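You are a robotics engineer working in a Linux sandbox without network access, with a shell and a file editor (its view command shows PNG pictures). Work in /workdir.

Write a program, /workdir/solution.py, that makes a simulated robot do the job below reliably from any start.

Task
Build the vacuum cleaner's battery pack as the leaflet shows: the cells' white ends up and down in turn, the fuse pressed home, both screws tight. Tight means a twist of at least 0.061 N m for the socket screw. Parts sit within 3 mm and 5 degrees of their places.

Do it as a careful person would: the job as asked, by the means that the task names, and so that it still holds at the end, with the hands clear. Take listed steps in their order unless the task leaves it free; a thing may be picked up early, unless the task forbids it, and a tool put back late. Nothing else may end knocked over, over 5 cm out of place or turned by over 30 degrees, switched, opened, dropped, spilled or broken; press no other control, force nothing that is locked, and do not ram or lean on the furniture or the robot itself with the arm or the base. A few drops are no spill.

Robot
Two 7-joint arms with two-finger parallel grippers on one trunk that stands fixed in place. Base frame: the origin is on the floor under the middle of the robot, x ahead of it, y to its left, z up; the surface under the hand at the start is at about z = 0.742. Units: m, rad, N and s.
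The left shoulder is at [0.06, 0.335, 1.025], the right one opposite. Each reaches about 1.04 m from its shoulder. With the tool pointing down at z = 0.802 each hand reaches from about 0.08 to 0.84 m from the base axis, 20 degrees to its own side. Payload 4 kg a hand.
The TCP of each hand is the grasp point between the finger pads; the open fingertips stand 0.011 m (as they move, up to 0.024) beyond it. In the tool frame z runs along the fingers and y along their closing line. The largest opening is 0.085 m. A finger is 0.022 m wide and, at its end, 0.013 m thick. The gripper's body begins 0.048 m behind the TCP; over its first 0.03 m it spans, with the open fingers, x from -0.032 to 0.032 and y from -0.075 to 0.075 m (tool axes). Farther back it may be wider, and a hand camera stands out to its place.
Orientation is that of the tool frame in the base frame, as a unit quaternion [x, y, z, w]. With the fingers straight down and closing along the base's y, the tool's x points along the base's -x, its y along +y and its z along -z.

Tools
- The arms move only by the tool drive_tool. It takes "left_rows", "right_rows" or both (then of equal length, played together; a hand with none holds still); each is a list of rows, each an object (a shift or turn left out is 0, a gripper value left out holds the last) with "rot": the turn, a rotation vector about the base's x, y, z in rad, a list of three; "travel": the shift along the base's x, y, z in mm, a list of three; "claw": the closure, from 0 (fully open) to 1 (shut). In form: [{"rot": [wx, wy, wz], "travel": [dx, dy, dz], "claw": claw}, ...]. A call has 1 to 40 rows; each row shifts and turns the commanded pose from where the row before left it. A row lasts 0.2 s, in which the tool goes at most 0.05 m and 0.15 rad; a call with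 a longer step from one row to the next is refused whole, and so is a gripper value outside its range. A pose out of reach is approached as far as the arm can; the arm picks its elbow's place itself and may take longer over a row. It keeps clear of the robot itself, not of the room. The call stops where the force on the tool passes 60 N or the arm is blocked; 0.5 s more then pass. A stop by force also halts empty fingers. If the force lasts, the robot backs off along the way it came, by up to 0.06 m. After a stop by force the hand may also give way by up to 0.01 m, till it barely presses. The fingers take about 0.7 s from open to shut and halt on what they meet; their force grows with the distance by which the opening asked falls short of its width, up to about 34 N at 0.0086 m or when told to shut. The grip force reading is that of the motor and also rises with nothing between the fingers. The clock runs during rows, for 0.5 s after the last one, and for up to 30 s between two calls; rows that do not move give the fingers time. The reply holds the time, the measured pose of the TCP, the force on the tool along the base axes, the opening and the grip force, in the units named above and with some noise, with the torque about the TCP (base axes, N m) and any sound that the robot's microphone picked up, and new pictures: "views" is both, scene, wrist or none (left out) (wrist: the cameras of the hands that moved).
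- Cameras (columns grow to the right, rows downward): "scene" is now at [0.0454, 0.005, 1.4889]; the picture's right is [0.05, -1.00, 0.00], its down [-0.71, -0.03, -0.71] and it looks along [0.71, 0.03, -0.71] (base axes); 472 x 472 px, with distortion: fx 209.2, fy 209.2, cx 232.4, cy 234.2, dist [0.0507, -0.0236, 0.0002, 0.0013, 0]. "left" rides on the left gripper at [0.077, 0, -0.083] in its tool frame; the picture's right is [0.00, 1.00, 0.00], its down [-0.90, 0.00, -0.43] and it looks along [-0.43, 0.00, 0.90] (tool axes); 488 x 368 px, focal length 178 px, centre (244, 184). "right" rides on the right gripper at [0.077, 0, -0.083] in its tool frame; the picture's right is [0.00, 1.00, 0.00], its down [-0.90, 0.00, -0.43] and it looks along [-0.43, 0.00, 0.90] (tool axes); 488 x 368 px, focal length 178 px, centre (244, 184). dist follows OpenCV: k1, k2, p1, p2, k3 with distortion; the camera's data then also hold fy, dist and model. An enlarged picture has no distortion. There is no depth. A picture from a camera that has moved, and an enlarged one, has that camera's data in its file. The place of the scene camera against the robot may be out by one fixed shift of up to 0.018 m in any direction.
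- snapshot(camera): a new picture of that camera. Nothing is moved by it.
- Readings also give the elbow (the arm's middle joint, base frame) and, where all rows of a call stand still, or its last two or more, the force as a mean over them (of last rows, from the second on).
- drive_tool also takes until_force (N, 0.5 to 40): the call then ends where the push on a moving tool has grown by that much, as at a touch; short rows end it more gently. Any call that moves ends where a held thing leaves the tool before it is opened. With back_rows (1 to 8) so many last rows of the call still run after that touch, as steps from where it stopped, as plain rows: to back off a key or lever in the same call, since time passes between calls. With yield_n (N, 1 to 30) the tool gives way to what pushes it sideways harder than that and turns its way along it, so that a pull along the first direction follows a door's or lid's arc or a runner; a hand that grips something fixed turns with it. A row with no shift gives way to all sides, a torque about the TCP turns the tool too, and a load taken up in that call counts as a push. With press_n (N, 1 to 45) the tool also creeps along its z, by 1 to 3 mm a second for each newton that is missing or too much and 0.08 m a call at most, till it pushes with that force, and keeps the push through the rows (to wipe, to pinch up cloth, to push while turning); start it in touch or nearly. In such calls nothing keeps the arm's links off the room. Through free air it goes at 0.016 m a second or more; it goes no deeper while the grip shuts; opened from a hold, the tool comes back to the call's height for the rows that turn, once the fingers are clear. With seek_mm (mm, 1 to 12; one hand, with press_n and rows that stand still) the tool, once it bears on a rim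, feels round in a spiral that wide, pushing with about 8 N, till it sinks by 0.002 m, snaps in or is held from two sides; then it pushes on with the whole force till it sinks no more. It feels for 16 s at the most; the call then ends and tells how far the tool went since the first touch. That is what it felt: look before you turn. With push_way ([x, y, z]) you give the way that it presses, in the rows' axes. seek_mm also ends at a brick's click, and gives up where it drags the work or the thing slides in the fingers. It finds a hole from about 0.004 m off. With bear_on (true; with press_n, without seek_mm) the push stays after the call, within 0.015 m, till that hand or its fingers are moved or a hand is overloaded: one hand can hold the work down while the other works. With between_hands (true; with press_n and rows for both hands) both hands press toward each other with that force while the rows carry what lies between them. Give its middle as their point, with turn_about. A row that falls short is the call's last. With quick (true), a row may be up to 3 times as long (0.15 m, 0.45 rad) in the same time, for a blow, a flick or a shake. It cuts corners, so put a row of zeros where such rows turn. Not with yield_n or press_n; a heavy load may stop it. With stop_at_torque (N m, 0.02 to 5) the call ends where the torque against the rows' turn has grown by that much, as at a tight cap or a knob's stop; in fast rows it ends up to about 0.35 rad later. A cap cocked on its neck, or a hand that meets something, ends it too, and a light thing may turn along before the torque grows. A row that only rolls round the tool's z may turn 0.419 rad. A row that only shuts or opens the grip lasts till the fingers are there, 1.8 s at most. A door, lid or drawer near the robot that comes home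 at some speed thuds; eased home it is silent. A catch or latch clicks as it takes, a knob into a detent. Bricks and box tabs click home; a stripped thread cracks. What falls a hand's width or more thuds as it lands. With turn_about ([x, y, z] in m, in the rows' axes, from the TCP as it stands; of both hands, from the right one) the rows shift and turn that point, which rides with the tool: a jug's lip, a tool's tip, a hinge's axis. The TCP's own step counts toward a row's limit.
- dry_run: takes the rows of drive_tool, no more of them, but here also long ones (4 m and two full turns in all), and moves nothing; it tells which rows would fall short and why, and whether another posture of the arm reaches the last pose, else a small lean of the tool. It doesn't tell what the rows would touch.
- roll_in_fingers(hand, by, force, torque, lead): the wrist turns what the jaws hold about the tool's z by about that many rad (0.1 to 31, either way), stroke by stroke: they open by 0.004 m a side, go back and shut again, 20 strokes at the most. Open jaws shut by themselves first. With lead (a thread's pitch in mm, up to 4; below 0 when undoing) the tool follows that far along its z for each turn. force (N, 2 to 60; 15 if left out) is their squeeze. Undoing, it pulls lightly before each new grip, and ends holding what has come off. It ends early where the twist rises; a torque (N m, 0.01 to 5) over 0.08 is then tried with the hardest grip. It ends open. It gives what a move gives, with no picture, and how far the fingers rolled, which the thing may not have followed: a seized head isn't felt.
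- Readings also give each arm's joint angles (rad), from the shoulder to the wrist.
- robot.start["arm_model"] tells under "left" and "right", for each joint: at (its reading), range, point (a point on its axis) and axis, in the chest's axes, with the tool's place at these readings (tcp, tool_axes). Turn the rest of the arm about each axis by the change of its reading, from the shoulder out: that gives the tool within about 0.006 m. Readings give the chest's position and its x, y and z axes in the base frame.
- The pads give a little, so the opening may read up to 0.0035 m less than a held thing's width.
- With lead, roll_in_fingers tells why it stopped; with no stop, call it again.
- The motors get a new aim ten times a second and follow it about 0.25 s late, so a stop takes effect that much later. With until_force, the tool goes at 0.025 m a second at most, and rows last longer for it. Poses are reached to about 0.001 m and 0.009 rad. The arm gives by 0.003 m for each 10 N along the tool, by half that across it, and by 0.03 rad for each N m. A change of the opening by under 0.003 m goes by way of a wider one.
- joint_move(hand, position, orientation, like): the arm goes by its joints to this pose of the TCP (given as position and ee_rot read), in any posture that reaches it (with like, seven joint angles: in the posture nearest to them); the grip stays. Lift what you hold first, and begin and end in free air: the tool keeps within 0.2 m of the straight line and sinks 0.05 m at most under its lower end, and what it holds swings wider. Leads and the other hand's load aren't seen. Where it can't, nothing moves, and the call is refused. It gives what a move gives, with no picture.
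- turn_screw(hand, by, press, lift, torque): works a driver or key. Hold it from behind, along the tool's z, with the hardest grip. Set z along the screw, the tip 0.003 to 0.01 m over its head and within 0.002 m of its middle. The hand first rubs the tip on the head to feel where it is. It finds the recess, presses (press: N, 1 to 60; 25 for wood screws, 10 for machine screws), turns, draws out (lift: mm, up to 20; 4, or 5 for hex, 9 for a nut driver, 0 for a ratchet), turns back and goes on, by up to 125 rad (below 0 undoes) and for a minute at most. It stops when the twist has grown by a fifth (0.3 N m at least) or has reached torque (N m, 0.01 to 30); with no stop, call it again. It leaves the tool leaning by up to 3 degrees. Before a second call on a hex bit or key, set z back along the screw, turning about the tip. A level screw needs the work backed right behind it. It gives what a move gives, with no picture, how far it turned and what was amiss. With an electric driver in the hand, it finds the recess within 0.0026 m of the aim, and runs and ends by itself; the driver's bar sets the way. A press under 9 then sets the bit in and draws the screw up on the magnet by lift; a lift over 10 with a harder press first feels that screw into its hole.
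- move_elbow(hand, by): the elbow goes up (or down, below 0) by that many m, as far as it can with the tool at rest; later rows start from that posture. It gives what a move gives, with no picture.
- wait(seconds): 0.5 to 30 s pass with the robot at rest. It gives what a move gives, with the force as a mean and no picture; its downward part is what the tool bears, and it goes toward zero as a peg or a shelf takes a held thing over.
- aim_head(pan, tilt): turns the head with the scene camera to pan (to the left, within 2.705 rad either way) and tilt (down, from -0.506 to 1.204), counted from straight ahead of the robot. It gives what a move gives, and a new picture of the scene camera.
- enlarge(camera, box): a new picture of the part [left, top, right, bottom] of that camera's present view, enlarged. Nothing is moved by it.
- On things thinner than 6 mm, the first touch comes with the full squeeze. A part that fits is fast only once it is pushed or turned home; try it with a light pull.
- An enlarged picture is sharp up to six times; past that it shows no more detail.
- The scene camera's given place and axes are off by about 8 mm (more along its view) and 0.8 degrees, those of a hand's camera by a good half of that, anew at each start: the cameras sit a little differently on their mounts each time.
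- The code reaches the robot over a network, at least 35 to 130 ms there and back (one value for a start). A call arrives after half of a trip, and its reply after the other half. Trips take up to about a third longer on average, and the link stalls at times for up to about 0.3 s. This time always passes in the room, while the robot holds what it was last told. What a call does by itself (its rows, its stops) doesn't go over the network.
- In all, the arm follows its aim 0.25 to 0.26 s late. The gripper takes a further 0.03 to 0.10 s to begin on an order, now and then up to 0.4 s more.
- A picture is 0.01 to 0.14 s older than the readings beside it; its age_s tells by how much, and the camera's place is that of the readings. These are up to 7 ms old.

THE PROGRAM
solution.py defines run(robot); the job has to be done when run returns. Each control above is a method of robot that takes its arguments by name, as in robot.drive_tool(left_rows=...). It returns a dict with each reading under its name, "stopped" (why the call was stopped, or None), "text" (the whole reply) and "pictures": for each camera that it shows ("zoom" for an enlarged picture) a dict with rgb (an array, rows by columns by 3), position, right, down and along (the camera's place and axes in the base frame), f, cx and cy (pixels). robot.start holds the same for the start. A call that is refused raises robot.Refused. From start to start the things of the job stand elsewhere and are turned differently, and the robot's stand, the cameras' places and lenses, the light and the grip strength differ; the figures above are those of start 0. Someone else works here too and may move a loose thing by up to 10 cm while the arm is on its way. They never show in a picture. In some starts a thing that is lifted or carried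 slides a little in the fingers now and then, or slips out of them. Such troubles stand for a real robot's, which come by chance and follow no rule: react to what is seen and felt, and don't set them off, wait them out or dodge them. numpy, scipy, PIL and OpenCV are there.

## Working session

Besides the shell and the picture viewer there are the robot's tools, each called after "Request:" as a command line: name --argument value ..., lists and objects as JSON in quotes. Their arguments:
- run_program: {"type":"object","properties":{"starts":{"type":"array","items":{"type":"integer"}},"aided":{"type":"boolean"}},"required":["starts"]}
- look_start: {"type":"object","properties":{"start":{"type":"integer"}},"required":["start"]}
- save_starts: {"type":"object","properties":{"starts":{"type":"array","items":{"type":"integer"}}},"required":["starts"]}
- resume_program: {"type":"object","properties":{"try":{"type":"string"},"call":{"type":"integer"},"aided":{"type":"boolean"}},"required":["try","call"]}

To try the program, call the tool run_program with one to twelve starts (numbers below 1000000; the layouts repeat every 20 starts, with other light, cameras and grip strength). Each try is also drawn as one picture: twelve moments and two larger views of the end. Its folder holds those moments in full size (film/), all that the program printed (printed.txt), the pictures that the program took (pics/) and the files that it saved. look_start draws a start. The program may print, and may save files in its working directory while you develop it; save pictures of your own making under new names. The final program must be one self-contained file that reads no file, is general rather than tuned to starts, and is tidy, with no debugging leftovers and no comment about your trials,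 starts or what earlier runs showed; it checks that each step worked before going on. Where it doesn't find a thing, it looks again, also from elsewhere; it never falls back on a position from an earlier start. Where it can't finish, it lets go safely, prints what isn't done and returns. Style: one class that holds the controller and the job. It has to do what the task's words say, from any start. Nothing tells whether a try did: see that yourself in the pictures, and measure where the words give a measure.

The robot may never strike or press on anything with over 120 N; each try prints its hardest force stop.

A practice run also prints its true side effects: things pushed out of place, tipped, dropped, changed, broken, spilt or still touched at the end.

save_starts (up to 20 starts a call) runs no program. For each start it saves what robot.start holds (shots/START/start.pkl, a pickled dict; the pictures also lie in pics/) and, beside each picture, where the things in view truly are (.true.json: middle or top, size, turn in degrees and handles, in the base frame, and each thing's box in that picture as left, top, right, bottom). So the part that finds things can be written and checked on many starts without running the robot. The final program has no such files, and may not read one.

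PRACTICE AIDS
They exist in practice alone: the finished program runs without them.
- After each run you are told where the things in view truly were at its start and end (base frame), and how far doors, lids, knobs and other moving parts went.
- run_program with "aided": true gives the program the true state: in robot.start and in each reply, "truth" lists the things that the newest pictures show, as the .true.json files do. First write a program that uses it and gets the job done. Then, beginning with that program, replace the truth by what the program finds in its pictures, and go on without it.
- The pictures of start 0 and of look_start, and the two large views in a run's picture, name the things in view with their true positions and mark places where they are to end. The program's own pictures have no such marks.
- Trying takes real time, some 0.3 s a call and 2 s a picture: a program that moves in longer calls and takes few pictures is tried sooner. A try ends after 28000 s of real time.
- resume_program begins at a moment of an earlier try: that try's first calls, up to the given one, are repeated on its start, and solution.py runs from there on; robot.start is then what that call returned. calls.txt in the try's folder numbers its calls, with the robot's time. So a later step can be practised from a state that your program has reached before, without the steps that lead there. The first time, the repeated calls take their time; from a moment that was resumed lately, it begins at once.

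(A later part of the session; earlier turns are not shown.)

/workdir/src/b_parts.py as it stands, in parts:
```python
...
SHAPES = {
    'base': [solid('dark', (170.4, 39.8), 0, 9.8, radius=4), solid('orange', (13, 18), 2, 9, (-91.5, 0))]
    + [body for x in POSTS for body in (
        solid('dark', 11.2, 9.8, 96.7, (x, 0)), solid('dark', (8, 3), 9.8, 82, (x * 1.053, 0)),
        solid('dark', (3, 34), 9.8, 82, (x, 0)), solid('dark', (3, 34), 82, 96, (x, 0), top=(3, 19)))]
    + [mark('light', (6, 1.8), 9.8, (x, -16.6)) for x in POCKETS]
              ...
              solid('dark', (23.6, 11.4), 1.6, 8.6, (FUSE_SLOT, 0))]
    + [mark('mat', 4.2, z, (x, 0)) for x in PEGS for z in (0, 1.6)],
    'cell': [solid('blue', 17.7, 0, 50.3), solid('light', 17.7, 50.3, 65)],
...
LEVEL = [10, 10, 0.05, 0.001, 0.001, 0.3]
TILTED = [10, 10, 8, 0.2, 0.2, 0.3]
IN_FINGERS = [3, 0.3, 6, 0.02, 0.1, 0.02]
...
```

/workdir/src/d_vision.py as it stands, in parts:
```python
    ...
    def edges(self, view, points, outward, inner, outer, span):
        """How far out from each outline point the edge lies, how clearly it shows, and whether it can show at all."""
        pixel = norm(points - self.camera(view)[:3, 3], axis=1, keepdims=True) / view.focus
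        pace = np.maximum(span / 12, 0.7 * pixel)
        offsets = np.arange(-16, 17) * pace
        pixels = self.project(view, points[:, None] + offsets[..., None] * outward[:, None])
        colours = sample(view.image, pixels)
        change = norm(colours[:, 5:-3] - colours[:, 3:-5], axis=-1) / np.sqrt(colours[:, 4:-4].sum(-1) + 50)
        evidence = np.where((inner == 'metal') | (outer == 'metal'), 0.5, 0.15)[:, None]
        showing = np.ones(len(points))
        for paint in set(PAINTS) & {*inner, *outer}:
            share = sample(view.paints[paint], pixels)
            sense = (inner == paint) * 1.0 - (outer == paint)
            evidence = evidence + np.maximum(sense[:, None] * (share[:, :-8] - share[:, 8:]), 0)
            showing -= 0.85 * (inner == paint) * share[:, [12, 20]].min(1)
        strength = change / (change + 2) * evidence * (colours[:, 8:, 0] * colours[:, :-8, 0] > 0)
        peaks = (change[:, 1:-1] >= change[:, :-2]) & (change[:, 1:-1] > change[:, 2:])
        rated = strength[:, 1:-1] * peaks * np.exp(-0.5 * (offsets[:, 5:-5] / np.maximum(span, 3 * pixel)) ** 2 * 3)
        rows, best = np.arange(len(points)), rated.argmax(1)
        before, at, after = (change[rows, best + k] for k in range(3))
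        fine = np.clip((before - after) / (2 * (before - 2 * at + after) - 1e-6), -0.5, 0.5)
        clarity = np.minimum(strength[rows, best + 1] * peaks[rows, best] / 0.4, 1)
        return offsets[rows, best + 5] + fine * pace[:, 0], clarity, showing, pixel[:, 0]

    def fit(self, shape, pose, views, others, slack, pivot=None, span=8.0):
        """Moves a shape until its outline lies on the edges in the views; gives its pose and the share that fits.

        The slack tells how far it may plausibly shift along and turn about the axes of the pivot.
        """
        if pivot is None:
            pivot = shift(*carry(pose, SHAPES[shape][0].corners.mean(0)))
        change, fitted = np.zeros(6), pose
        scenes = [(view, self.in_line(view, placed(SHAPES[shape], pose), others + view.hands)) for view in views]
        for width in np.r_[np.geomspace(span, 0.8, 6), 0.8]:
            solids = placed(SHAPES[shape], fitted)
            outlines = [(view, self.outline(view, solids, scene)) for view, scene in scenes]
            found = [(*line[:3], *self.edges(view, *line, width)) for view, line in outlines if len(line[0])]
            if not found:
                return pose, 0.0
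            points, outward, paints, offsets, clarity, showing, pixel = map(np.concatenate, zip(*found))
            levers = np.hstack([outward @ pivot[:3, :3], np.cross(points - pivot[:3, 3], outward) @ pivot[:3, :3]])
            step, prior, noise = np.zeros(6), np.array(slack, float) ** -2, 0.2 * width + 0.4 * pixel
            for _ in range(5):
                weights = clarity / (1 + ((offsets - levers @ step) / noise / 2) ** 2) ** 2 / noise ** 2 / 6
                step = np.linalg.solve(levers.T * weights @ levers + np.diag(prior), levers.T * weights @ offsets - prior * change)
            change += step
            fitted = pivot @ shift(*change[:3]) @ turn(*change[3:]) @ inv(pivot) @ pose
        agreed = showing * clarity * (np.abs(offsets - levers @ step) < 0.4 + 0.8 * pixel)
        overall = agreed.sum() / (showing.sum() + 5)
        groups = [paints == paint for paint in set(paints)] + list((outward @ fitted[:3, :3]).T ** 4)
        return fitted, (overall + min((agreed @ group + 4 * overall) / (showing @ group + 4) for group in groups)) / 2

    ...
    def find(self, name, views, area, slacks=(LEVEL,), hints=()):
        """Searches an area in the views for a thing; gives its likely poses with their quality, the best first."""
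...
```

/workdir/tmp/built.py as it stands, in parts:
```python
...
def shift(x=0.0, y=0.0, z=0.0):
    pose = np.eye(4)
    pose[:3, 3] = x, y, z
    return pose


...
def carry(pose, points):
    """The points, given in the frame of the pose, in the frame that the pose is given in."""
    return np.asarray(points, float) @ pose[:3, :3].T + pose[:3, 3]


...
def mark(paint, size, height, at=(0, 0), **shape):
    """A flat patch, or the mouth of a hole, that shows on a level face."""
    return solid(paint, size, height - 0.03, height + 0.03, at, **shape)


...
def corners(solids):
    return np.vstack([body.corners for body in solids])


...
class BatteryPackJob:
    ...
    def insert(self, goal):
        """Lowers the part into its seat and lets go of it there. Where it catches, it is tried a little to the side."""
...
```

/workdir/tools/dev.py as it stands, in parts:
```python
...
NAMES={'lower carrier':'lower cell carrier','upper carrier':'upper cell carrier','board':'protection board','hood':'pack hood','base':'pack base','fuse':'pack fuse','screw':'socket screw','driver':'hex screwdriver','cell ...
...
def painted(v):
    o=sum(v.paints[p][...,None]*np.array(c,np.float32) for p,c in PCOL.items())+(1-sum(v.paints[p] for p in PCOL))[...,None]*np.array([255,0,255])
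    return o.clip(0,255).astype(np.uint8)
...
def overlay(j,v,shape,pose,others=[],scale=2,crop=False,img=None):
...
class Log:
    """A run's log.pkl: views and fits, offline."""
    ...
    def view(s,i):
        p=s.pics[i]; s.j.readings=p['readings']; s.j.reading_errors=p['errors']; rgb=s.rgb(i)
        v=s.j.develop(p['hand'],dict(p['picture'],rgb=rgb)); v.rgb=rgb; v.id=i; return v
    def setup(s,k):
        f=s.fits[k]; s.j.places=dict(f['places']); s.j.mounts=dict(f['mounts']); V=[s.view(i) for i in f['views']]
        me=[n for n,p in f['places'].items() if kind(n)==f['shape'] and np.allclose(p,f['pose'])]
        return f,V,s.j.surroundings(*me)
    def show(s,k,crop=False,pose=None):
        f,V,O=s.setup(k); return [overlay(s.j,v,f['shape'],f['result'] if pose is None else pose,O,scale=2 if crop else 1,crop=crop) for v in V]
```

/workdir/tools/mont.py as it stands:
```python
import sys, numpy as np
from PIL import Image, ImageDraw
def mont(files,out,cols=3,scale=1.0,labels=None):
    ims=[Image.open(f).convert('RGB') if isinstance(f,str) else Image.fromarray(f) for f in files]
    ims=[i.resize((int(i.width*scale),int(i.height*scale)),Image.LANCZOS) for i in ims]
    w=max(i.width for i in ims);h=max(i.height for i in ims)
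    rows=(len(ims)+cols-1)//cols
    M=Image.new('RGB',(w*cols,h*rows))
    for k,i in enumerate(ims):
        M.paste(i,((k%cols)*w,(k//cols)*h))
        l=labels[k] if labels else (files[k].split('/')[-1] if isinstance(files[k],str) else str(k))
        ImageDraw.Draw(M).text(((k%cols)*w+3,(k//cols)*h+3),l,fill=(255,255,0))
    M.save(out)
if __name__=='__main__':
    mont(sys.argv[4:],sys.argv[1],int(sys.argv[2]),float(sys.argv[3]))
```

```bash
cd /workdir && cat runs/019_start6/log.txt | cut -c1-150 | head -24;  tail -n +4 runs/019_start14/log.txt | cut -c1-150 | grep -v -E "fit .* check_pack cell|press[012]|feel|plan cell|grip cell|pick cell" | sed 's/^\[\([0-9]*\) t=\([0-9]*\) r=[0-9]*\]/\1 \2/'
```

```text
[20 t=31 r=67]   fit 0 find_base jig q=0.82 d [-2.7  6.6  0. ] [ 0.  0. -1.] 
[20 t=31 r=71]   fit 1 <genexpr> base q=0.30 d [ 0.7 -0.5 -0. ] [ 0.  -0.1 -0.1] 
[20 t=31 r=75]   fit 2 <genexpr> base q=0.68 d [ 0.7 -0.6  0. ] [-0.1 -0.2 -0.1] 
[20 t=31 r=77]   find stand [0.83, 0.14, 0.11] [ 547.5 -119.7    0. ] 
[20 t=31 r=82]   find hood [0.97, 0.27] [625.1 386.3  -0. ] 
[27 t=66 r=115]   find hood [0.89, 0.88, 0.93, 0.93] [624.9 386.3  -0. ] err [-0.1 -0.7 -0.5] foot -0.0 tilt 0.0/0
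[27 t=66 r=146]   find board [0.55, 0.4, 0.29, 0.16] [386.5 382.1   9.2] 
[33 t=90 r=171]   find board [0.55, 0.55, 0.56, 0.56] [386.7 382.4   9.2] err [0.7 0.4 0.4] foot 1.6 tilt 0.0/179
[39 t=100 r=191]   find board [0.56, 0.56, 0.56, 0.56] [386.7 382.3   9.2] err [0.7 0.3 0.4] foot 1.6 tilt 0.0/179
[55 t=126 r=237]   find board [0.55, 0.4, 0.28, 0.15] [386.4 382.3   9.2] 
[62 t=155 r=266]   find board [0.56, 0.56, 0.56, 0.56] [386.7 382.4   9.2] err [0.7 0.4 0.4] foot 1.6 tilt 0.0/179
[68 t=166 r=282]   find board [0.57, 0.57, 0.4, 0.4] [386.6 382.5   9.2] err [0.6 0.5 0.4] foot 1.6 tilt 0.0/179
[74 t=176 r=297]   find board [0.57, 0.58, 0.4, 0.4] [386.7 382.3   9.2] err [0.7 0.3 0.4] foot 1.6 tilt 0.0/179
[90 t=205 r=345]   find board [0.55, 0.41, 0.28, 0.16] [386.4 382.1   9.2] 
[97 t=227 r=367]   find board [0.56, 0.56, 0.56, 0.56] [386.7 382.4   9.2] err [0.7 0.4 0.4] foot 1.6 tilt 0.0/179
[103 t=238 r=382]   find board [0.56, 0.56, 0.4, 0.4] [386.6 382.4   9.2] err [0.6 0.4 0.4] foot 1.6 tilt 0.0/179
[109 t=248 r=398]   find board [0.58, 0.58, 0.4, 0.4] [386.4 382.2   9.2] err [0.4 0.2 0.4] foot 1.6 tilt 0.0/179
Traceback (most recent call last):
  File "solution.py", line 1247, in run
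    try: j.run()
         ~~~~~^^
  File "solution.py", line 1164, in run
    self.survey()
    ~~~~~~~~~~~^^
20 30   find stand [0.88, 0.16, 0.17, 0.16] [698.3 -96.9   0. ] 
20 30   find hood [0.15, 0.13, 0.11, 0.09] [642.  320.9   0. ] 
27 66   find hood [0.95, 0.96, 0.31, 0.28] [720.3 255.   -0. ] err [ 0.2 -0.  -0.5] foot -0.0 tilt 0.0/0
27 66   find board [0.6, 0.32] [620.8  50.2   0.1] 
34 88   find board [0.93, 0.93, 0.95, 0.95] [620.6  50.   -0. ] err [-0.4 -0.  -0.2] foot -0.0 tilt 0.0/0
34 88   find upper carrier [0.84, 0.31, 0.36, 0.27] [482.8 276.3  -0. ] 
34 88   find lower carrier [0.98, 0.39, 0.35, 0.16] [419.3 346.1  -0. ] 
34 88   find cell 1 [0.68, 0.67, 0.67, 0.63] [ 437.3 -153.3   13. ] 
34 88   find cell 3 [0.69, 0.67, 0.67, 0.63] [ 411.2 -282.6   13. ] 
34 88   find cell 5 [0.68, 0.67, 0.67, 0.63] [ 430.8 -185.7   13. ] 
34 88   find cell 2 [0.67, 0.67, 0.63, 0.31] [ 404.2 -315.6   13. ] 
34 88   find cell 4 [0.67, 0.63, 0.31, 0.3] [ 424.4 -218.1   13. ] 
34 88   find cell 6 [0.63, 0.31] [ 417.8 -250.3   13. ] 
34 88   find fuse [0.94, 0.43] [669.6 114.7   2.5] 
34 88   find screw 1 [0.85, 0.79, 0.67, 0.05] [439.7   8.3  -0. ] 
34 88   find screw 2 [0.79, 0.67, 0.27, 0.05] [450.   36.5  -0. ] 
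34 88 STEP fit_part lower carrier
34 88   plan lower carrier 2.45 left 1 left 1 ()
38 127   fit 3 pick lower carrier q=0.96 d [ 0.2 -0.3 -0. ] [ 0. -0.  0.] err [-0.5 -0.3  0.5] foot -0.0 tilt 0.0/0
46 134   grip lower carrier left 24.6 [0.3, 0.2, -0.6]
51 140   fit 4 measure_hold lower carrier q=0.99 d [0.1 0.2 0.3] [-0.  -0.1 -0.1] err [-0.3  0.2  0.1] foot 0.2 tilt 0.4/0
58 151   over 5.85 [1.0, -0.4, 1.0]
59 152   over 5.66 [0.0, 1.1, 5.9]
60 160   TEXT drive_tool stopped in row 3 (left hand): it sank and bears again, or is held from two sides; the commanded pose is now the mea
61 161   over -0.64 [-0.6, 0.2, 3.7]
69 172 press lower carrier 0.03
69 172 STEP fit_part cell 1
92 204   fit 6 measure_hold cell q=0.85 d [0.9 0.1 1.4] [ 0.3 -4.7 -0.2] err [0.2 0.8 0.5] foot 0.8 tilt 49.7/50
106 223   fit 7 measure_hold cell q=0.73 d [1.4 0.1 0.3] [ 0.4 -0.5 -0. ] err [-0.6  0.3  0.2] foot 0.6 tilt 0.7/0
112 234   over 0.48 [0.6, -0.7, 0.4]
119 240 STEP fit_part cell 3
140 271   fit 10 measure_hold cell q=0.88 d [-0.2 -0.  -0.2] [ 0.1 -0.2  0.1] err [-0.7  0.1 -0.1] foot -0.3 tilt 45.2/45
153 290   fit 11 measure_hold cell q=0.72 d [0.7 0.2 0.5] [-0.4 -0.5  0.2] err [-0.5 -0.1  0.7] foot 0.1 tilt 0.8/0
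160 302   over 0.66 [0.2, -0.7, -0.3]
161 303   over 0.56 [-1.9, 2.6, 5.6]
167 308 STEP fit_part cell 5
190 341   fit 15 measure_hold cell q=0.90 d [0.5 0.1 0.2] [ 0.2 -0.4 -0.1] err [-0.2  0.5  0.1] foot 0.9 tilt 45.4/45
203 359   fit 16 measure_hold cell q=0.67 d [ 0.8  0.2 -0.3] [ 0.4 -0.4 -0. ] err [-0.2  0.8  0.8] foot 1.2 tilt 0.9/1
203 359   fit 17 measure_hold cell q=0.46 d [-2.   0.3 -4.1] [ 0.1  0.6 -0.1] err [-0.  -1.7 -3.4] foot -2.9 tilt 0.2/1
203 359   fit 18 measure_hold cell q=0.49 d [ 3.8 -0.2  2.4] [ 0.3 -1.9  0.2] err [-0.5  3.8  6.1] foot 6.3 tilt 2.3/1
203 359   fit 19 measure_hold cell q=0.29 d [-1.4  0.3 -0.4] [ 0.1 -0.6 -0.1] err [ -0.   -1.7 -17.1] foot -16.8 tilt 1.0/1
210 372   over 0.71 [0.6, -0.3, -0.7]
217 379 STEP fit_part cell 2
240 410   fit 24 measure_hold cell q=0.67 d [ 0.2 -0.1  0.3] [-0.2  0.1  0.1] err [-0.5  0.5 -0. ] foot -0.3 tilt 45.0/135
240 410   fit 25 measure_hold cell q=0.66 d [ 0.2 -0.1 -7.7] [-0.2  0.1  0.2] err [-0.5  0.5 -0. ] foot -0.3 tilt 45.0/135
240 410   fit 26 measure_hold cell q=0.43 d [-4.2  0.   6.7] [-0.1  4.7  0. ] err [-0.6  2.4  3.9] foot 5.1 tilt 49.7/135
240 410   fit 27 measure_hold cell q=0.32 d [  7.2  -0.1 -17.4] [-0.   2.9 -0.1] err [-0.5 -4.6 -6.3] foot -5.7 tilt 47.8/135
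254 426   fit 28 measure_hold cell q=0.67 d [ 1.6  0.  -1.4] [-0.2 -1.3  0.1] err [-0.8  1.4  0.9] foot 1.2 tilt 1.2/179
254 426   fit 29 measure_hold cell q=0.51 d [-3.1  0.2 -4.6] [-0.2  1.9  0. ] err [-0.6 -2.3 -3.9] foot -3.6 tilt 1.9/179
254 426   fit 30 measure_hold cell q=0.68 d [1.4 0.1 6.6] [-0.2 -1.3  0.2] err [-0.8  1.4  0.9] foot 1.3 tilt 1.2/179
254 426   fit 31 measure_hold cell q=0.29 d [ 1. -0. -1.] [-0.9 -7.6 -0.1] err [ -0.5  -3.3 -17.2] foot -17.6 tilt 7.5/179
261 438   over 1.43 [0.3, 0.7, 1.1]
262 440   over 1.43 [-0.4, 0.2, 5.6]
268 445 STEP fit_part cell 4
288 473   fit 37 measure_hold cell q=0.69 d [0.3 0.2 0.4] [-0.5  2.3  0. ] err [-0.6  0.6  0.4] foot -0.2 tilt 47.2/133
288 473   fit 38 measure_hold cell q=0.68 d [-0.1  0.2 -7.6] [-0.1  2.3  0. ] err [-0.6  0.6  0.4] foot -0.2 tilt 47.2/133
288 473   fit 39 measure_hold cell q=0.60 d [4.1 0.  4.5] [ 0.   5.2 -0.1] err [-0.5 -4.   0.4] foot 0.8 tilt 50.0/133
288 473   fit 40 measure_hold cell q=0.15 d [ 0.7 -0.2 -7.6] [ 0.5  6.1 -0.9] err [-0.2  6.4 -8.9] foot -8.3 tilt 50.9/133
303 490   fit 41 measure_hold cell q=0.74 d [0.6 0.2 0.5] [-0.2 -0.3  0.1] err [-0.4  0.4  0.2] foot -0.3 tilt 0.5/179
310 503   over -0.01 [-0.2, -0.3, 0.3]
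311 504   over -0.11 [-1.0, 1.6, 5.5]
317 509 STEP fit_part cell 6
337 538   fit 48 measure_hold cell q=0.55 d [ 3.1  0.1 -3.8] [-0.2  2.9  0.2] err [-0.5 -4.2 -0.3] foot 1.4 tilt 48.1/135
337 538   fit 49 measure_hold cell q=0.67 d [ 0.2  0.1 -8.3] [-0.3  0.3  0.2] err [-0.6 -0.  -0.4] foot 0.5 tilt 45.5/135
337 538   fit 50 measure_hold cell q=0.55 d [3.8 0.1 3.8] [-0.2  3.2  0.2] err [-0.5 -4.6 -0.3] foot 1.5 tilt 48.4/135
337 538   fit 51 measure_hold cell q=0.33 d [  5.7   0.1 -17.4] [-0.1 -2.   0.4] err [-0.5 -3.1 -4.1] foot -3.8 tilt 43.2/135
352 555   fit 52 measure_hold cell q=0.80 d [1.  0.2 2.1] [-0.1  0.5  0.1] err [-0.   0.4  0.6] foot 1.0 tilt 0.5/179
359 566   over 10.96 [-0.5, 0.5, 1.5]
360 568   over 8.86 [0.8, 0.1, -0.1]
362 586   over 0.16 [0.1, 3.9, 5.1]
368 592 STEP fit_part upper carrier
368 592   plan upper carrier 18.43 left 26 left 26 ()
372 602   fit 59 pick upper carrier q=0.85 d [-0.1 -0.3 -0. ] [0. 0. 0.] err [-0.3 -0.   0.5] foot -0.0 tilt 0.0/0
383 612   grip upper carrier left 24.6 [-0.5, 0.2, 0.5]
388 617   fit 60 measure_hold upper carrier q=0.90 d [ 0.6  0.1 -0.1] [-0.3 -0.4 -0. ] err [-0.6  0.2 -0.1] foot 0.3 tilt 1.0/1
394 626   over -0.32 [0.4, 0.7, 2.7]
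395 627   over -0.42 [-0.5, 0.2, 5.2]
403 638 press upper carrier -0.74
407 640   fit 61 check_pack upper carrier q=0.94 d [ 0.4 -0.6 -0.2] [ 0.4  0.1 -0.1] err [-0.1  0.7  0.1] foot 0.3 tilt 0.2/0
407 640 STEP fit_part board
407 640   plan board 18.16 left 12 left 12 ()
412 651   fit 62 pick board q=0.76 d [-0.1  0.1  0. ] [0.  0.  0.1] err [-0.4  0.1 -0.2] foot -0.0 tilt 0.0/0
423 660   grip board left 12.6 [-0.5, -1.2, 0.6]
428 666   fit 63 measure_hold board q=0.82 d [0.3 0.1 0.4] [-3.2 -0.3  0.4] err [-0.5  0.  -0.1] foot 0.2 tilt 3.2/4
435 676   over -0.45 [0.4, 1.0, 0.8]
436 677   over -0.55 [-0.9, 0.8, 5.3]
444 688 press board -0.26
448 690   fit 64 check_pack board q=0.85 d [ 0.3 -0.7 -0.2] [-0.5  0.1  0.2] err [ 0.3 -0.   0.4] foot 0.3 tilt 0.3/0
448 690 STEP fit_part fuse
448 690   plan fuse 37.56 left 1 right 59 ()
452 701   fit 65 pick fuse q=0.97 d [-0.3  0.   0. ] [-0.  -0.   0.2] err [-0.8  0.1  0.5] foot 0.1 tilt 90.0/90
459 707   grip fuse left 18.8 [-0.6, -0.3, 0.5]
466 718   fit 66 measure_hold fuse q=0.95 d [ 0.2  0.1 -0.4] [0.4 0.5 0.2] err [-1.  -0.7  0.5] foot 1.9 tilt 44.6/45
475 727   grip fuse right 5.0 [0.8, -0.7, 0.1]
482 740   fit 67 measure_hold fuse q=0.83 d [ 1.1 -0.1  0.2] [-0.  -0.9  0.4] err [0.  0.  0.2] foot 0.2 tilt 0.6/1
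489 749   TEXT drive_tool None 
489 749   over 0.99 [-0.6, -0.2, 4.7]
490 750   over 0.39 [-0.8, -0.4, 11.7]
498 762 press fuse -inf
498 762 RECOVER fuse
509 777   find fuse [0.93, 0.96, 0.76, 0.74] [496.9  68.9  76.5] err [-0.1 -0.  -0.6] foot -0.5 tilt 0.3/0
509 777   plan fuse 0.85 left 58 left 58 ()
512 785   fit 68 pick fuse q=0.96 d [0.1 0.  0. ] [-0.   0.  -0.3] err [ 0.  -0.  -0.6] foot -0.5 tilt 0.3/0
520 792   grip fuse left 5.1 [-0.1, 0.4, 1.2]
525 796   fit 69 measure_hold fuse q=0.40 d [ 0.6  0.1 -0.1] [ 0.4 -1.1  0. ] err [ 0.   0.8 -0.2] foot -0.2 tilt 1.5/1
525 796   fit 70 measure_hold fuse q=0.34 d [-3.5  0.  -1.8] [-0.3  0.8 -0.2] err [ 0.1 -3.  -6.5] foot -6.4 tilt 0.6/1
525 796   fit 71 measure_hold fuse q=0.40 d [0.4 0.1 7.9] [ 0.5 -1.1  0. ] err [ 0.   0.8 -0.2] foot -0.2 tilt 1.5/1
525 796   fit 72 measure_hold fuse q=0.13 d [-1.   0.1  1. ] [-0.2 -1.1  0. ] err [  0.1  -1.2 -19.3] foot -19.3 tilt 1.4/1
532 805   over 7.4 [-0.1, 0.0, 1.9]
533 806   over 6.7 [0.2, 0.9, 12.8]
538 810   fit 73 measure_hold fuse q=0.39 d [ 0.1  0.1 -0.1] [ 0.3 -0.5 -0.2] err [ 0.4 -0.1  0. ] foot 0.1 tilt 0.8/1
538 810   fit 74 measure_hold fuse q=0.31 d [-3.6  0.  -1.7] [ 0.1 -0.7  0. ] err [ 0.5 -3.9 -6.4] foot -6.4 tilt 0.9/1
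538 810   fit 75 measure_hold fuse q=0.30 d [ 2.3 -0.2  4. ] [-0.4  0.6 -0.5] err [0.2 2.1 3.9] foot 4.0 tilt 0.5/1
538 810   fit 76 measure_hold fuse q=0.17 d [-0.1 -0.  -3.3] [-0.2  0.8 -0.2] err [  0.6   0.3 -14.7] foot -14.7 tilt 0.6/1
544 819   over 7.39 [-0.4, 0.7, 2.3]
545 820   over 6.79 [-0.7, 0.1, 13.0]
552 827   over 7.3 [0.1, -0.6, 2.2]
553 828   over 6.8 [0.7, 0.4, 13.3]
560 835   over 0.29 [-0.8, 0.4, 6.3]
561 836   over -0.11 [-1.1, 0.7, 13.6]
569 847 press fuse -0.29
573 850   fit 77 check_pack fuse q=0.96 d [1.1 1.1 0.1] [ 0.1 -0.   0.8] err [ 0.4  0.1 -0.5] foot -0.4 tilt 0.2/0
573 850 STEP fit_part hood
573 850   plan hood 0.75 left 1 left 1 ()
576 855   fit 78 pick hood q=0.99 d [-0.4  0.4 -0. ] [-0. -0. -0.] err [-0.2  0.4 -0.5] foot -0.0 tilt 0.0/0
587 866   grip hood left 39.9 [-0.8, -0.1, -0.2]
588 868   EXC drive_tool drive stopped in row 4 (left hand): the held thing left the tool; the commanded pose is now the measured one
588 868 RECOVER hood
598 880   find hood [0.95, 0.95, 0.27, 0.25] [719.1 253.4   0. ] err [ 0.1  0.3 -0.5] foot -0.0 tilt 0.0/0
598 880   plan hood 3.24 left 0 left 0 ()
601 888   fit 79 pick hood q=0.97 d [-0.2  0.2  0. ] [0.  0.  0.1] err [-0.1  0.5 -0.5] foot -0.0 tilt 0.0/0
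612 898   grip hood left 40.2 [-0.3, -0.1, 0.3]
618 908   fit 80 measure_hold hood q=0.84 d [ 0.4  0.1 -0.8] [-0.1  0.  -0. ] err [ 0.  -0.2 -0.2] foot 0.1 tilt 0.3/0
626 920   over 0.25 [-0.9, 0.2, 2.8]
627 921   over 0.15 [-1.8, 1.0, 6.8]
635 932 press hood 0.44
639 935   fit 81 check_pack hood q=0.90 d [0.9 0.7 0. ] [ 0.1  0.1 -0.1] err [-0.2  0.1 -0.1] foot 0.2 tilt 0.1/0
639 935 STEP fit_part screw 1
639 935   plan screw 1 16.23 left 17 left 17 ()
644 947   fit 82 pick screw q=0.84 d [-0.6  0.1 -0. ] [-0.   0.  -0.2] err [0.2 0.4 0.5] foot -0.0 tilt 0.0/0
648 951   grip screw 1 left 7.7 [-0.1, 0.8, 0.9]
654 958   fit 83 measure_hold screw q=0.62 d [ 0.8  0.2 -0.6] [-0.9 -1.5 -0.2] err [0.2 0.2 1.1] foot 0.5 tilt 1.8/1
654 958   fit 84 measure_hold screw q=0.41 d [-1.   0.2 -0.4] [-0.8 -4.1 -0.2] err [ 0.3  0.5 -7.5] foot -8.1 tilt 4.2/1
654 958   fit 85 measure_hold screw q=0.37 d [ 0.5  0.1 -0.3] [ 0.   4.7 -0. ] err [ 0.  -2.4  8.2] foot 7.5 tilt 4.7/1
654 958   fit 86 measure_hold screw q=0.20 d [-1.2 -0.  -2. ] [ 0.   3.6 -0. ] err [ -0.1   5.9 -14.6] foot -15.3 tilt 3.6/1
661 966   over 6.26 [0.0, -0.3, 0.6]
663 971   TEXT drive_tool stopped in row 3 (left hand): it sank and bears again, or is held from two sides; the commanded pose is now the m
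664 972   over 0.04 [-0.7, 0.0, 4.8]
670 977   fit 87 check_pack screw q=0.89 d [-0.7 -0.   0.1] [-0.  -0.  -0.2] err [-0.7  0.1 -0.1] foot 0.3 tilt 0.1/0
670 977 STEP fit_part screw 2
670 977   plan screw 2 13.77 right 7 right 7 ()
675 991   fit 88 pick screw q=0.86 d [-0.1  0.1 -0. ] [0.  0.  1.9] err [-0.1  0.6  0.5] foot -0.0 tilt 0.0/0
684 998   grip screw 2 right 7.9 [0.2, 0.3, 0.3]
689 1004   fit 89 measure_hold screw q=0.90 d [ 0.8 -0.1 -1.1] [ 0.4 -1.4  0.1] err [-0.3  0.6  1.5] foot 1.0 tilt 1.3/1
694 1011   over -0.38 [-0.7, -1.2, 0.2]
695 1012   over -0.58 [-0.5, -1.4, 3.1]
701 1017   fit 90 check_pack screw q=0.88 d [-0.4 -0.4 -0.3] [-0. -0.  0.] err [-0.7 -0.2 -0.3] foot 0.1 tilt 0.1/0
701 1017   plan driver 1.42 right 4 right 4 ()
704 1022   fit 91 pick driver q=0.67 d [-2.3  1.   0. ] [-0.  -0.   5.1] err [-0.9  0.1 -0.5] foot 0.0 tilt 0.0/1
712 1030   grip driver right 23.6 [0.1, -0.1, -0.4]
717 1035   fit 92 measure_hold driver q=0.60 d [ 0.6 -0.1 -0.2] [ 0.6  2.2 -1.1] err [-0.4 -1.   0.3] foot 0.7 tilt 2.4/1
717 1035   fit 93 measure_hold driver q=0.60 d [ 0.3 -0.  -8.2] [ 0.6  2.3 -1.1] err [-0.4 -0.9  0.2] foot 0.7 tilt 2.4/1
717 1035   fit 94 measure_hold driver q=0.60 d [ 2.8 -0.   4. ] [ 0.7  0.8 -0.5] err [-0.4 -1.4  4. ] foot 4.5 tilt 0.9/1
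717 1035   fit 95 measure_hold driver q=0.34 d [ -0.4   0.1 -11.8] [-0.1 -0.6 -0.1] err [-1.   1.4 -6.2] foot -5.7 tilt 0.7/1
725 1047   over 0.15 [-0.4, -2.4, 4.0]
726 1048   over 0.15 [1.2, -1.5, 4.1]
729 1054 END
```

```bash
cd /workdir
cat > tmp/u2.py <<'EOF'
import sys; sys.path.insert(0,'/workdir/tools')
from dev import *
ims=[];lab=[]
for a in sys.argv[1:]:
    run,ks=a.split(':'); g=Log(run)
    for k in map(int,ks.split(',')):
        o=g.show(k,crop=True); ims+=o; lab+=[f'{run} {k} q={g.fits[k]["q"]:.2f}']*len(o)
mont(ims,'/workdir/tmp/a.png',4,0.8,lab)
EOF
timeout 300 python tmp/u2.py 019_start8:21,42,25 019_start0:20,74,29,66 019_start14:92
```

```text
(no output)
```

View /workdir/tmp/a.png

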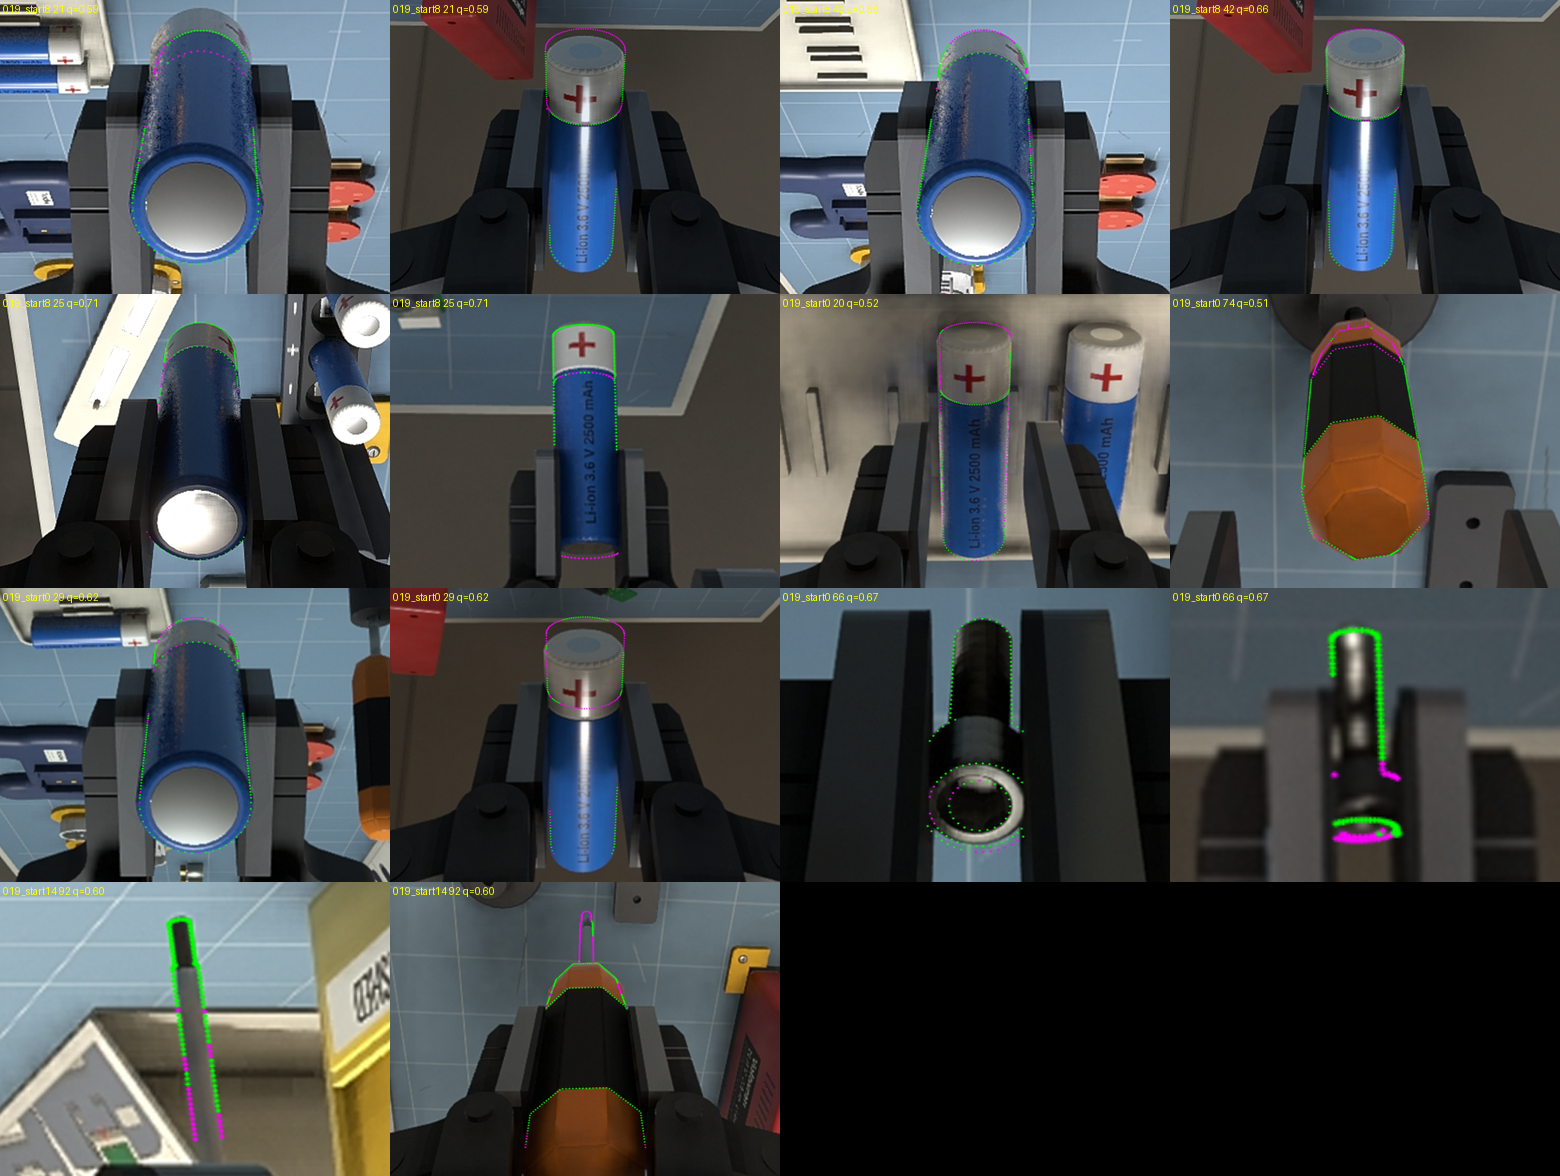

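```bash
cd /workdir && cat > tmp/u3.py <<'EOF'
import sys; sys.path.insert(0,'/workdir/tools')
from dev import *
ims=[]
for run in ('019_start0','019_start6'):
    g=Log(run); j=g.j; P=j.places['board']; j.places={k:v for k,v in j.places.items() if k in('base','jig','stand','driver')}
    V=[g.view(i) for i in (12,13)]
    r=j.find('board',V,np.array([[612,341],[386,382]])[int(run[-1]=='6')]+np.array([[-170,-170],[170,170]]),(LEVEL,TILTED)); P,q=r[0]; print(q)
    for v in V: ims+=[overlay(j,v,'board',P,[],3,True),overlay(j,v,'board',P,[],3,True,img=painted(v))]
mont(ims,'/workdir/tmp/a.png',4,0.8)
EOF
timeout 300 python tmp/u3.py
```

```text
0.5579583285188758
0.5540885191696653
```

View /workdir/tmp/a.png

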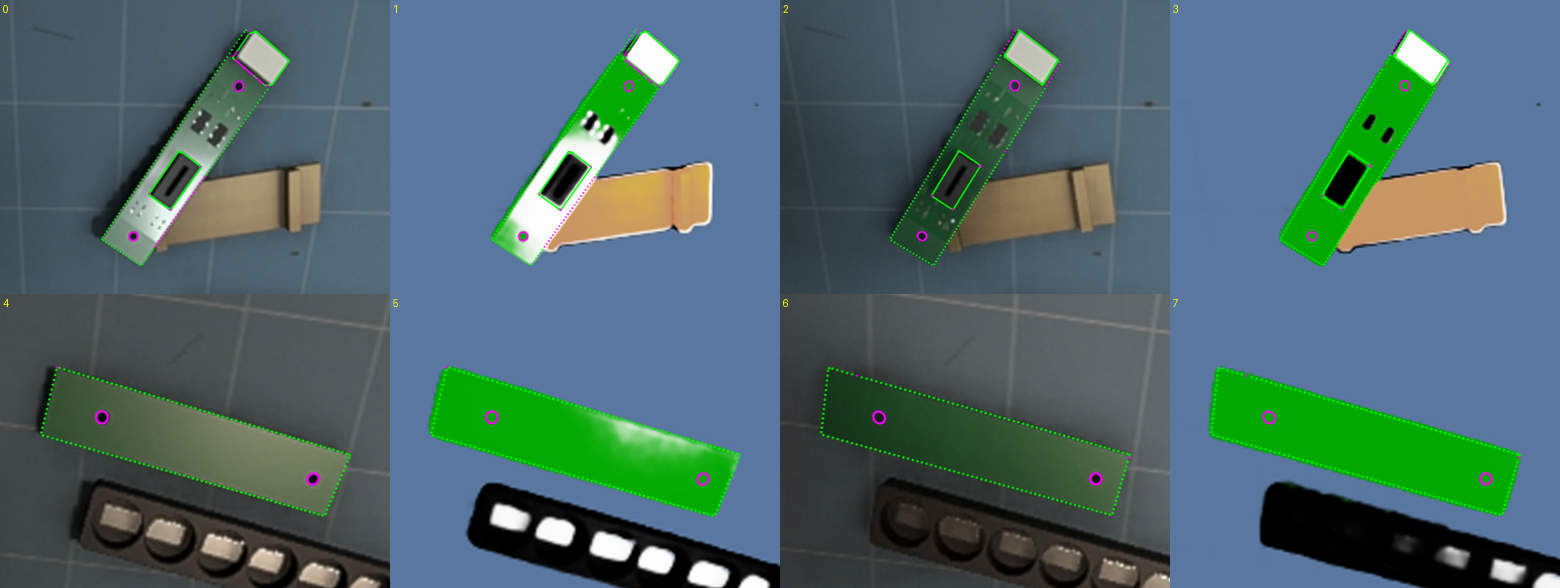

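```bash
cd /workdir && cat > tools/bench.py <<'EOF'
"""bench.py who runs... : quality of true fits against the best false fit from perturbed starts."""
import sys; sys.path.insert(0,'/workdir/tools')
from dev import *
import dev
def centre(shape,P): l=corners(SHAPES[shape]); return carry(P,(l.min(0)+l.max(0))/2)
def true_centre(f):
    T=[np.array(x['centre'])*1000-[0,0,742] for x in f['truth'] if x['name']==NAMES.get(f['shape'])]
    return min(T,key=lambda c:norm(c-centre(f['shape'],f['result']))) if T else None
who=sys.argv[1]; shapes=sys.argv[2].split(','); R={}
for run in sys.argv[3:]:
    g=Log(run); j=g.j; seen=set()
    for k,f in enumerate(g.fits):
        if f['who']!=who or tuple(f['views']) in seen or (shapes!=['all'] and f['shape'].split()[0] not in shapes): continue
        seen.add(tuple(f['views'])); c=true_centre(f)
        if c is None: continue
        f,V,O=g.setup(k); sh=f['shape']; res=[]
        if who=='measure_hold':
            pv=f['pivot']
            for dx,dz in ((0,0),(0,6),(0,-6),(5,0),(-5,0),(0,13)):
                P,q=j.fit(sh,pv@shift(dx,0,dz)@inv(pv)@f['pose'],V,O,IN_FINGERS,pv,float(os.environ.get('SPAN',6))); res.append((q,norm(centre(sh,P)-c)))
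        else:
            for d in (shift(),shift(25,0),shift(0,16),shift(-14,-40),shift(60,30)):
                P,q=j.fit(sh,d@f['pose'],V,O,f['slack'],None,f['span']); res.append((q,norm(centre(sh,P)-c)))
        t=max([q for q,e in res if e<2.2],default=0); fa=max([q for q,e in res if e>=2.2],default=0)
        R.setdefault(sh,[]).append((t,fa,res[0][1],sum(e<2.2 for q,e in res),run[-7:],k))
for sh,r in R.items():
    print(sh,'true min %.2f mean %.2f | false max %.2f mean %.2f | first bad %d conv %.1f| margin'%(min(x[0] for x in r),np.mean([x[0] for x in r]),max(x[1] for x in r),np.mean([x[1] for x in r]),sum(x[2]>2.2 for x in r),np.mean([x[3] for x in r])),[(round(float(x[0]-x[1]),2),x[4],x[5]) for x in sorted(r,key=lambda x:x[0]-x[1])[:3]])
EOF
(timeout 550 python tools/bench.py measure_hold all 019_start0 019_start8 019_start14 > tmp/b1.txt &) ; timeout 550 python tools/bench.py pick all 019_start0 019_start8 019_start14; sleep 60; cat tmp/b1.txt
```

```text
lower carrier true min 0.86 mean 0.93 | false max 0.86 mean 0.72 | first bad 0 conv 1.3| margin [(0.06, '_start0', 3), (0.11, 'start14', 3), (0.46, '_start8', 3)]
cell true min 0.52 mean 0.70 | false max 0.54 mean 0.41 | first bad 0 conv 1.0| margin [(0.1, '_start0', 28), (0.11, 'start14', 36), (0.13, '_start0', 20)]
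upper carrier true min 0.84 mean 0.87 | false max 0.36 mean 0.33 | first bad 0 conv 1.0| margin [(0.5, 'start14', 59), (0.52, '_start0', 51), (0.61, '_start8', 53)]
board true min 0.76 mean 0.86 | false max 0.33 mean 0.25 | first bad 0 conv 1.0| margin [(0.46, 'start14', 62), (0.62, '_start8', 57), (0.75, '_start0', 54)]
fuse true min 0.96 mean 0.97 | false max 0.50 mean 0.37 | first bad 0 conv 1.0| margin [(0.47, '_start8', 64), (0.51, 'start14', 68), (0.57, '_start8', 61)]
hood true min 0.91 mean 0.96 | false max 0.52 mean 0.49 | first bad 0 conv 1.0| margin [(0.41, '_start0', 62), (0.47, 'start14', 78), (0.47, '_start8', 60)]
screw true min 0.82 mean 0.86 | false max 0.27 mean 0.14 | first bad 0 conv 1.0| margin [(0.63, '_start0', 65), (0.68, '_start8', 77), (0.71, '_start0', 71)]
driver true min 0.00 mean 0.43 | false max 0.51 mean 0.25 | first bad 1 conv 1.0| margin [(-0.51, '_start0', 74), (0.51, 'start14', 91), (0.57, '_start8', 84)]
lower carrier true min 0.83 mean 0.93 | false max 0.00 mean 0.00 | first bad 0 conv 6.0| margin [(0.83, '_start0', 4), (0.99, '_start8', 4), (0.99, 'start14', 4)]
cell true min 0.00 mean 0.74 | false max 0.69 mean 0.53 | first bad 5 conv 3.8| margin [(-0.66, '_start8', 21), (-0.03, '_start8', 42), (-0.03, '_start8', 31)]
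upper carrier true min 0.82 mean 0.85 | false max 0.63 mean 0.36 | first bad 1 conv 4.3| margin [(0.19, '_start8', 54), (0.47, 'start14', 60), (0.82, '_start0', 52)]
board true min 0.82 mean 0.88 | false max 0.27 mean 0.07 | first bad 0 conv 5.8| margin [(0.55, 'start14', 63), (0.86, '_start8', 58), (0.89, '_start0', 55)]
fuse true min 0.39 mean 0.70 | false max 0.46 mean 0.23 | first bad 0 conv 4.8| margin [(0.21, 'start14', 69), (0.22, '_start8', 65), (0.22, 'start14', 73)]
hood true min 0.90 mean 0.94 | false max 0.00 mean 0.00 | first bad 0 conv 6.0| margin [(0.9, '_start0', 63), (0.95, '_start8', 75), (0.96, 'start14', 80)]
screw true min 0.62 mean 0.76 | false max 0.81 mean 0.62 | first bad 0 conv 2.4| margin [(0.01, '_start8', 79), (0.11, 'start14', 83), (0.12, 'start14', 89)]
driver true min 0.60 mean 0.68 | false max 0.77 mean 0.38 | first bad 0 conv 5.0| margin [(-0.01, '_start8', 85), (0.6, 'start14', 92)]
```

```bash
cd /workdir && cat > tools/sub.py <<'EOF'
def sub(f,a,b,n=1):
    f='/workdir/'+f; s=open(f).read(); assert s.count(a)==n,(f,a,s.count(a)); open(f,'w').write(s.replace(a,b))
EOF
cp -r src /tmp/src_v1; python - <<'EOF'
import sys; sys.path.insert(0,'tools')
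from sub import sub
sub('src/d_vision.py',"np.where((inner == 'metal') | (outer == 'metal'), 0.5, 0.15)[:, None]","np.where(np.isin(inner, ('metal', 'light')) | (outer == 'metal'), 0.5, 0.15)[:, None]")
sub('src/d_vision.py',"< 0.4 + 0.8 * pixel)","< 0.6 + 0.7 * pixel)")
sub('src/b_parts.py',"[mark('mat', 4.2, z, (x, 0))","[mark('metal', 4.2, z, (x, 0))")
EOF
(timeout 550 python tools/bench.py measure_hold cell 019_start0 019_start8 019_start14 > tmp/b1.txt &) ; timeout 550 python tools/bench.py pick cell,board,upper 019_start0 019_start8 019_start14; timeout 300 python tmp/u3.py; SPAN=3.5 timeout 550 python tools/bench.py measure_hold cell 019_start0 019_start8 019_start14; cat tmp/b1.txt
```

```text
cell true min 0.66 mean 0.79 | false max 0.61 mean 0.51 | first bad 0 conv 1.0| margin [(0.09, '_start0', 20), (0.15, '_start8', 9), (0.16, '_start8', 30)]
upper carrier true min 0.84 mean 0.91 | false max 0.38 mean 0.35 | first bad 0 conv 1.0| margin [(0.51, '_start0', 51), (0.54, 'start14', 59), (0.6, '_start8', 53)]
board true min 0.89 mean 0.92 | false max 0.47 mean 0.33 | first bad 0 conv 1.0| margin [(0.51, '_start8', 57), (0.58, 'start14', 62), (0.68, '_start0', 54)]
0.8887586762088515
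0.9299477859134957
cell true min 0.73 mean 0.87 | false max 0.84 mean 0.68 | first bad 3 conv 2.2| margin [(0.01, 'start14', 28), (0.04, 'start14', 41), (0.06, '_start0', 33)]
cell true min 0.72 mean 0.87 | false max 0.84 mean 0.67 | first bad 1 conv 3.6| margin [(0.05, '_start0', 33), (0.06, '_start0', 40), (0.06, '_start0', 29)]
```

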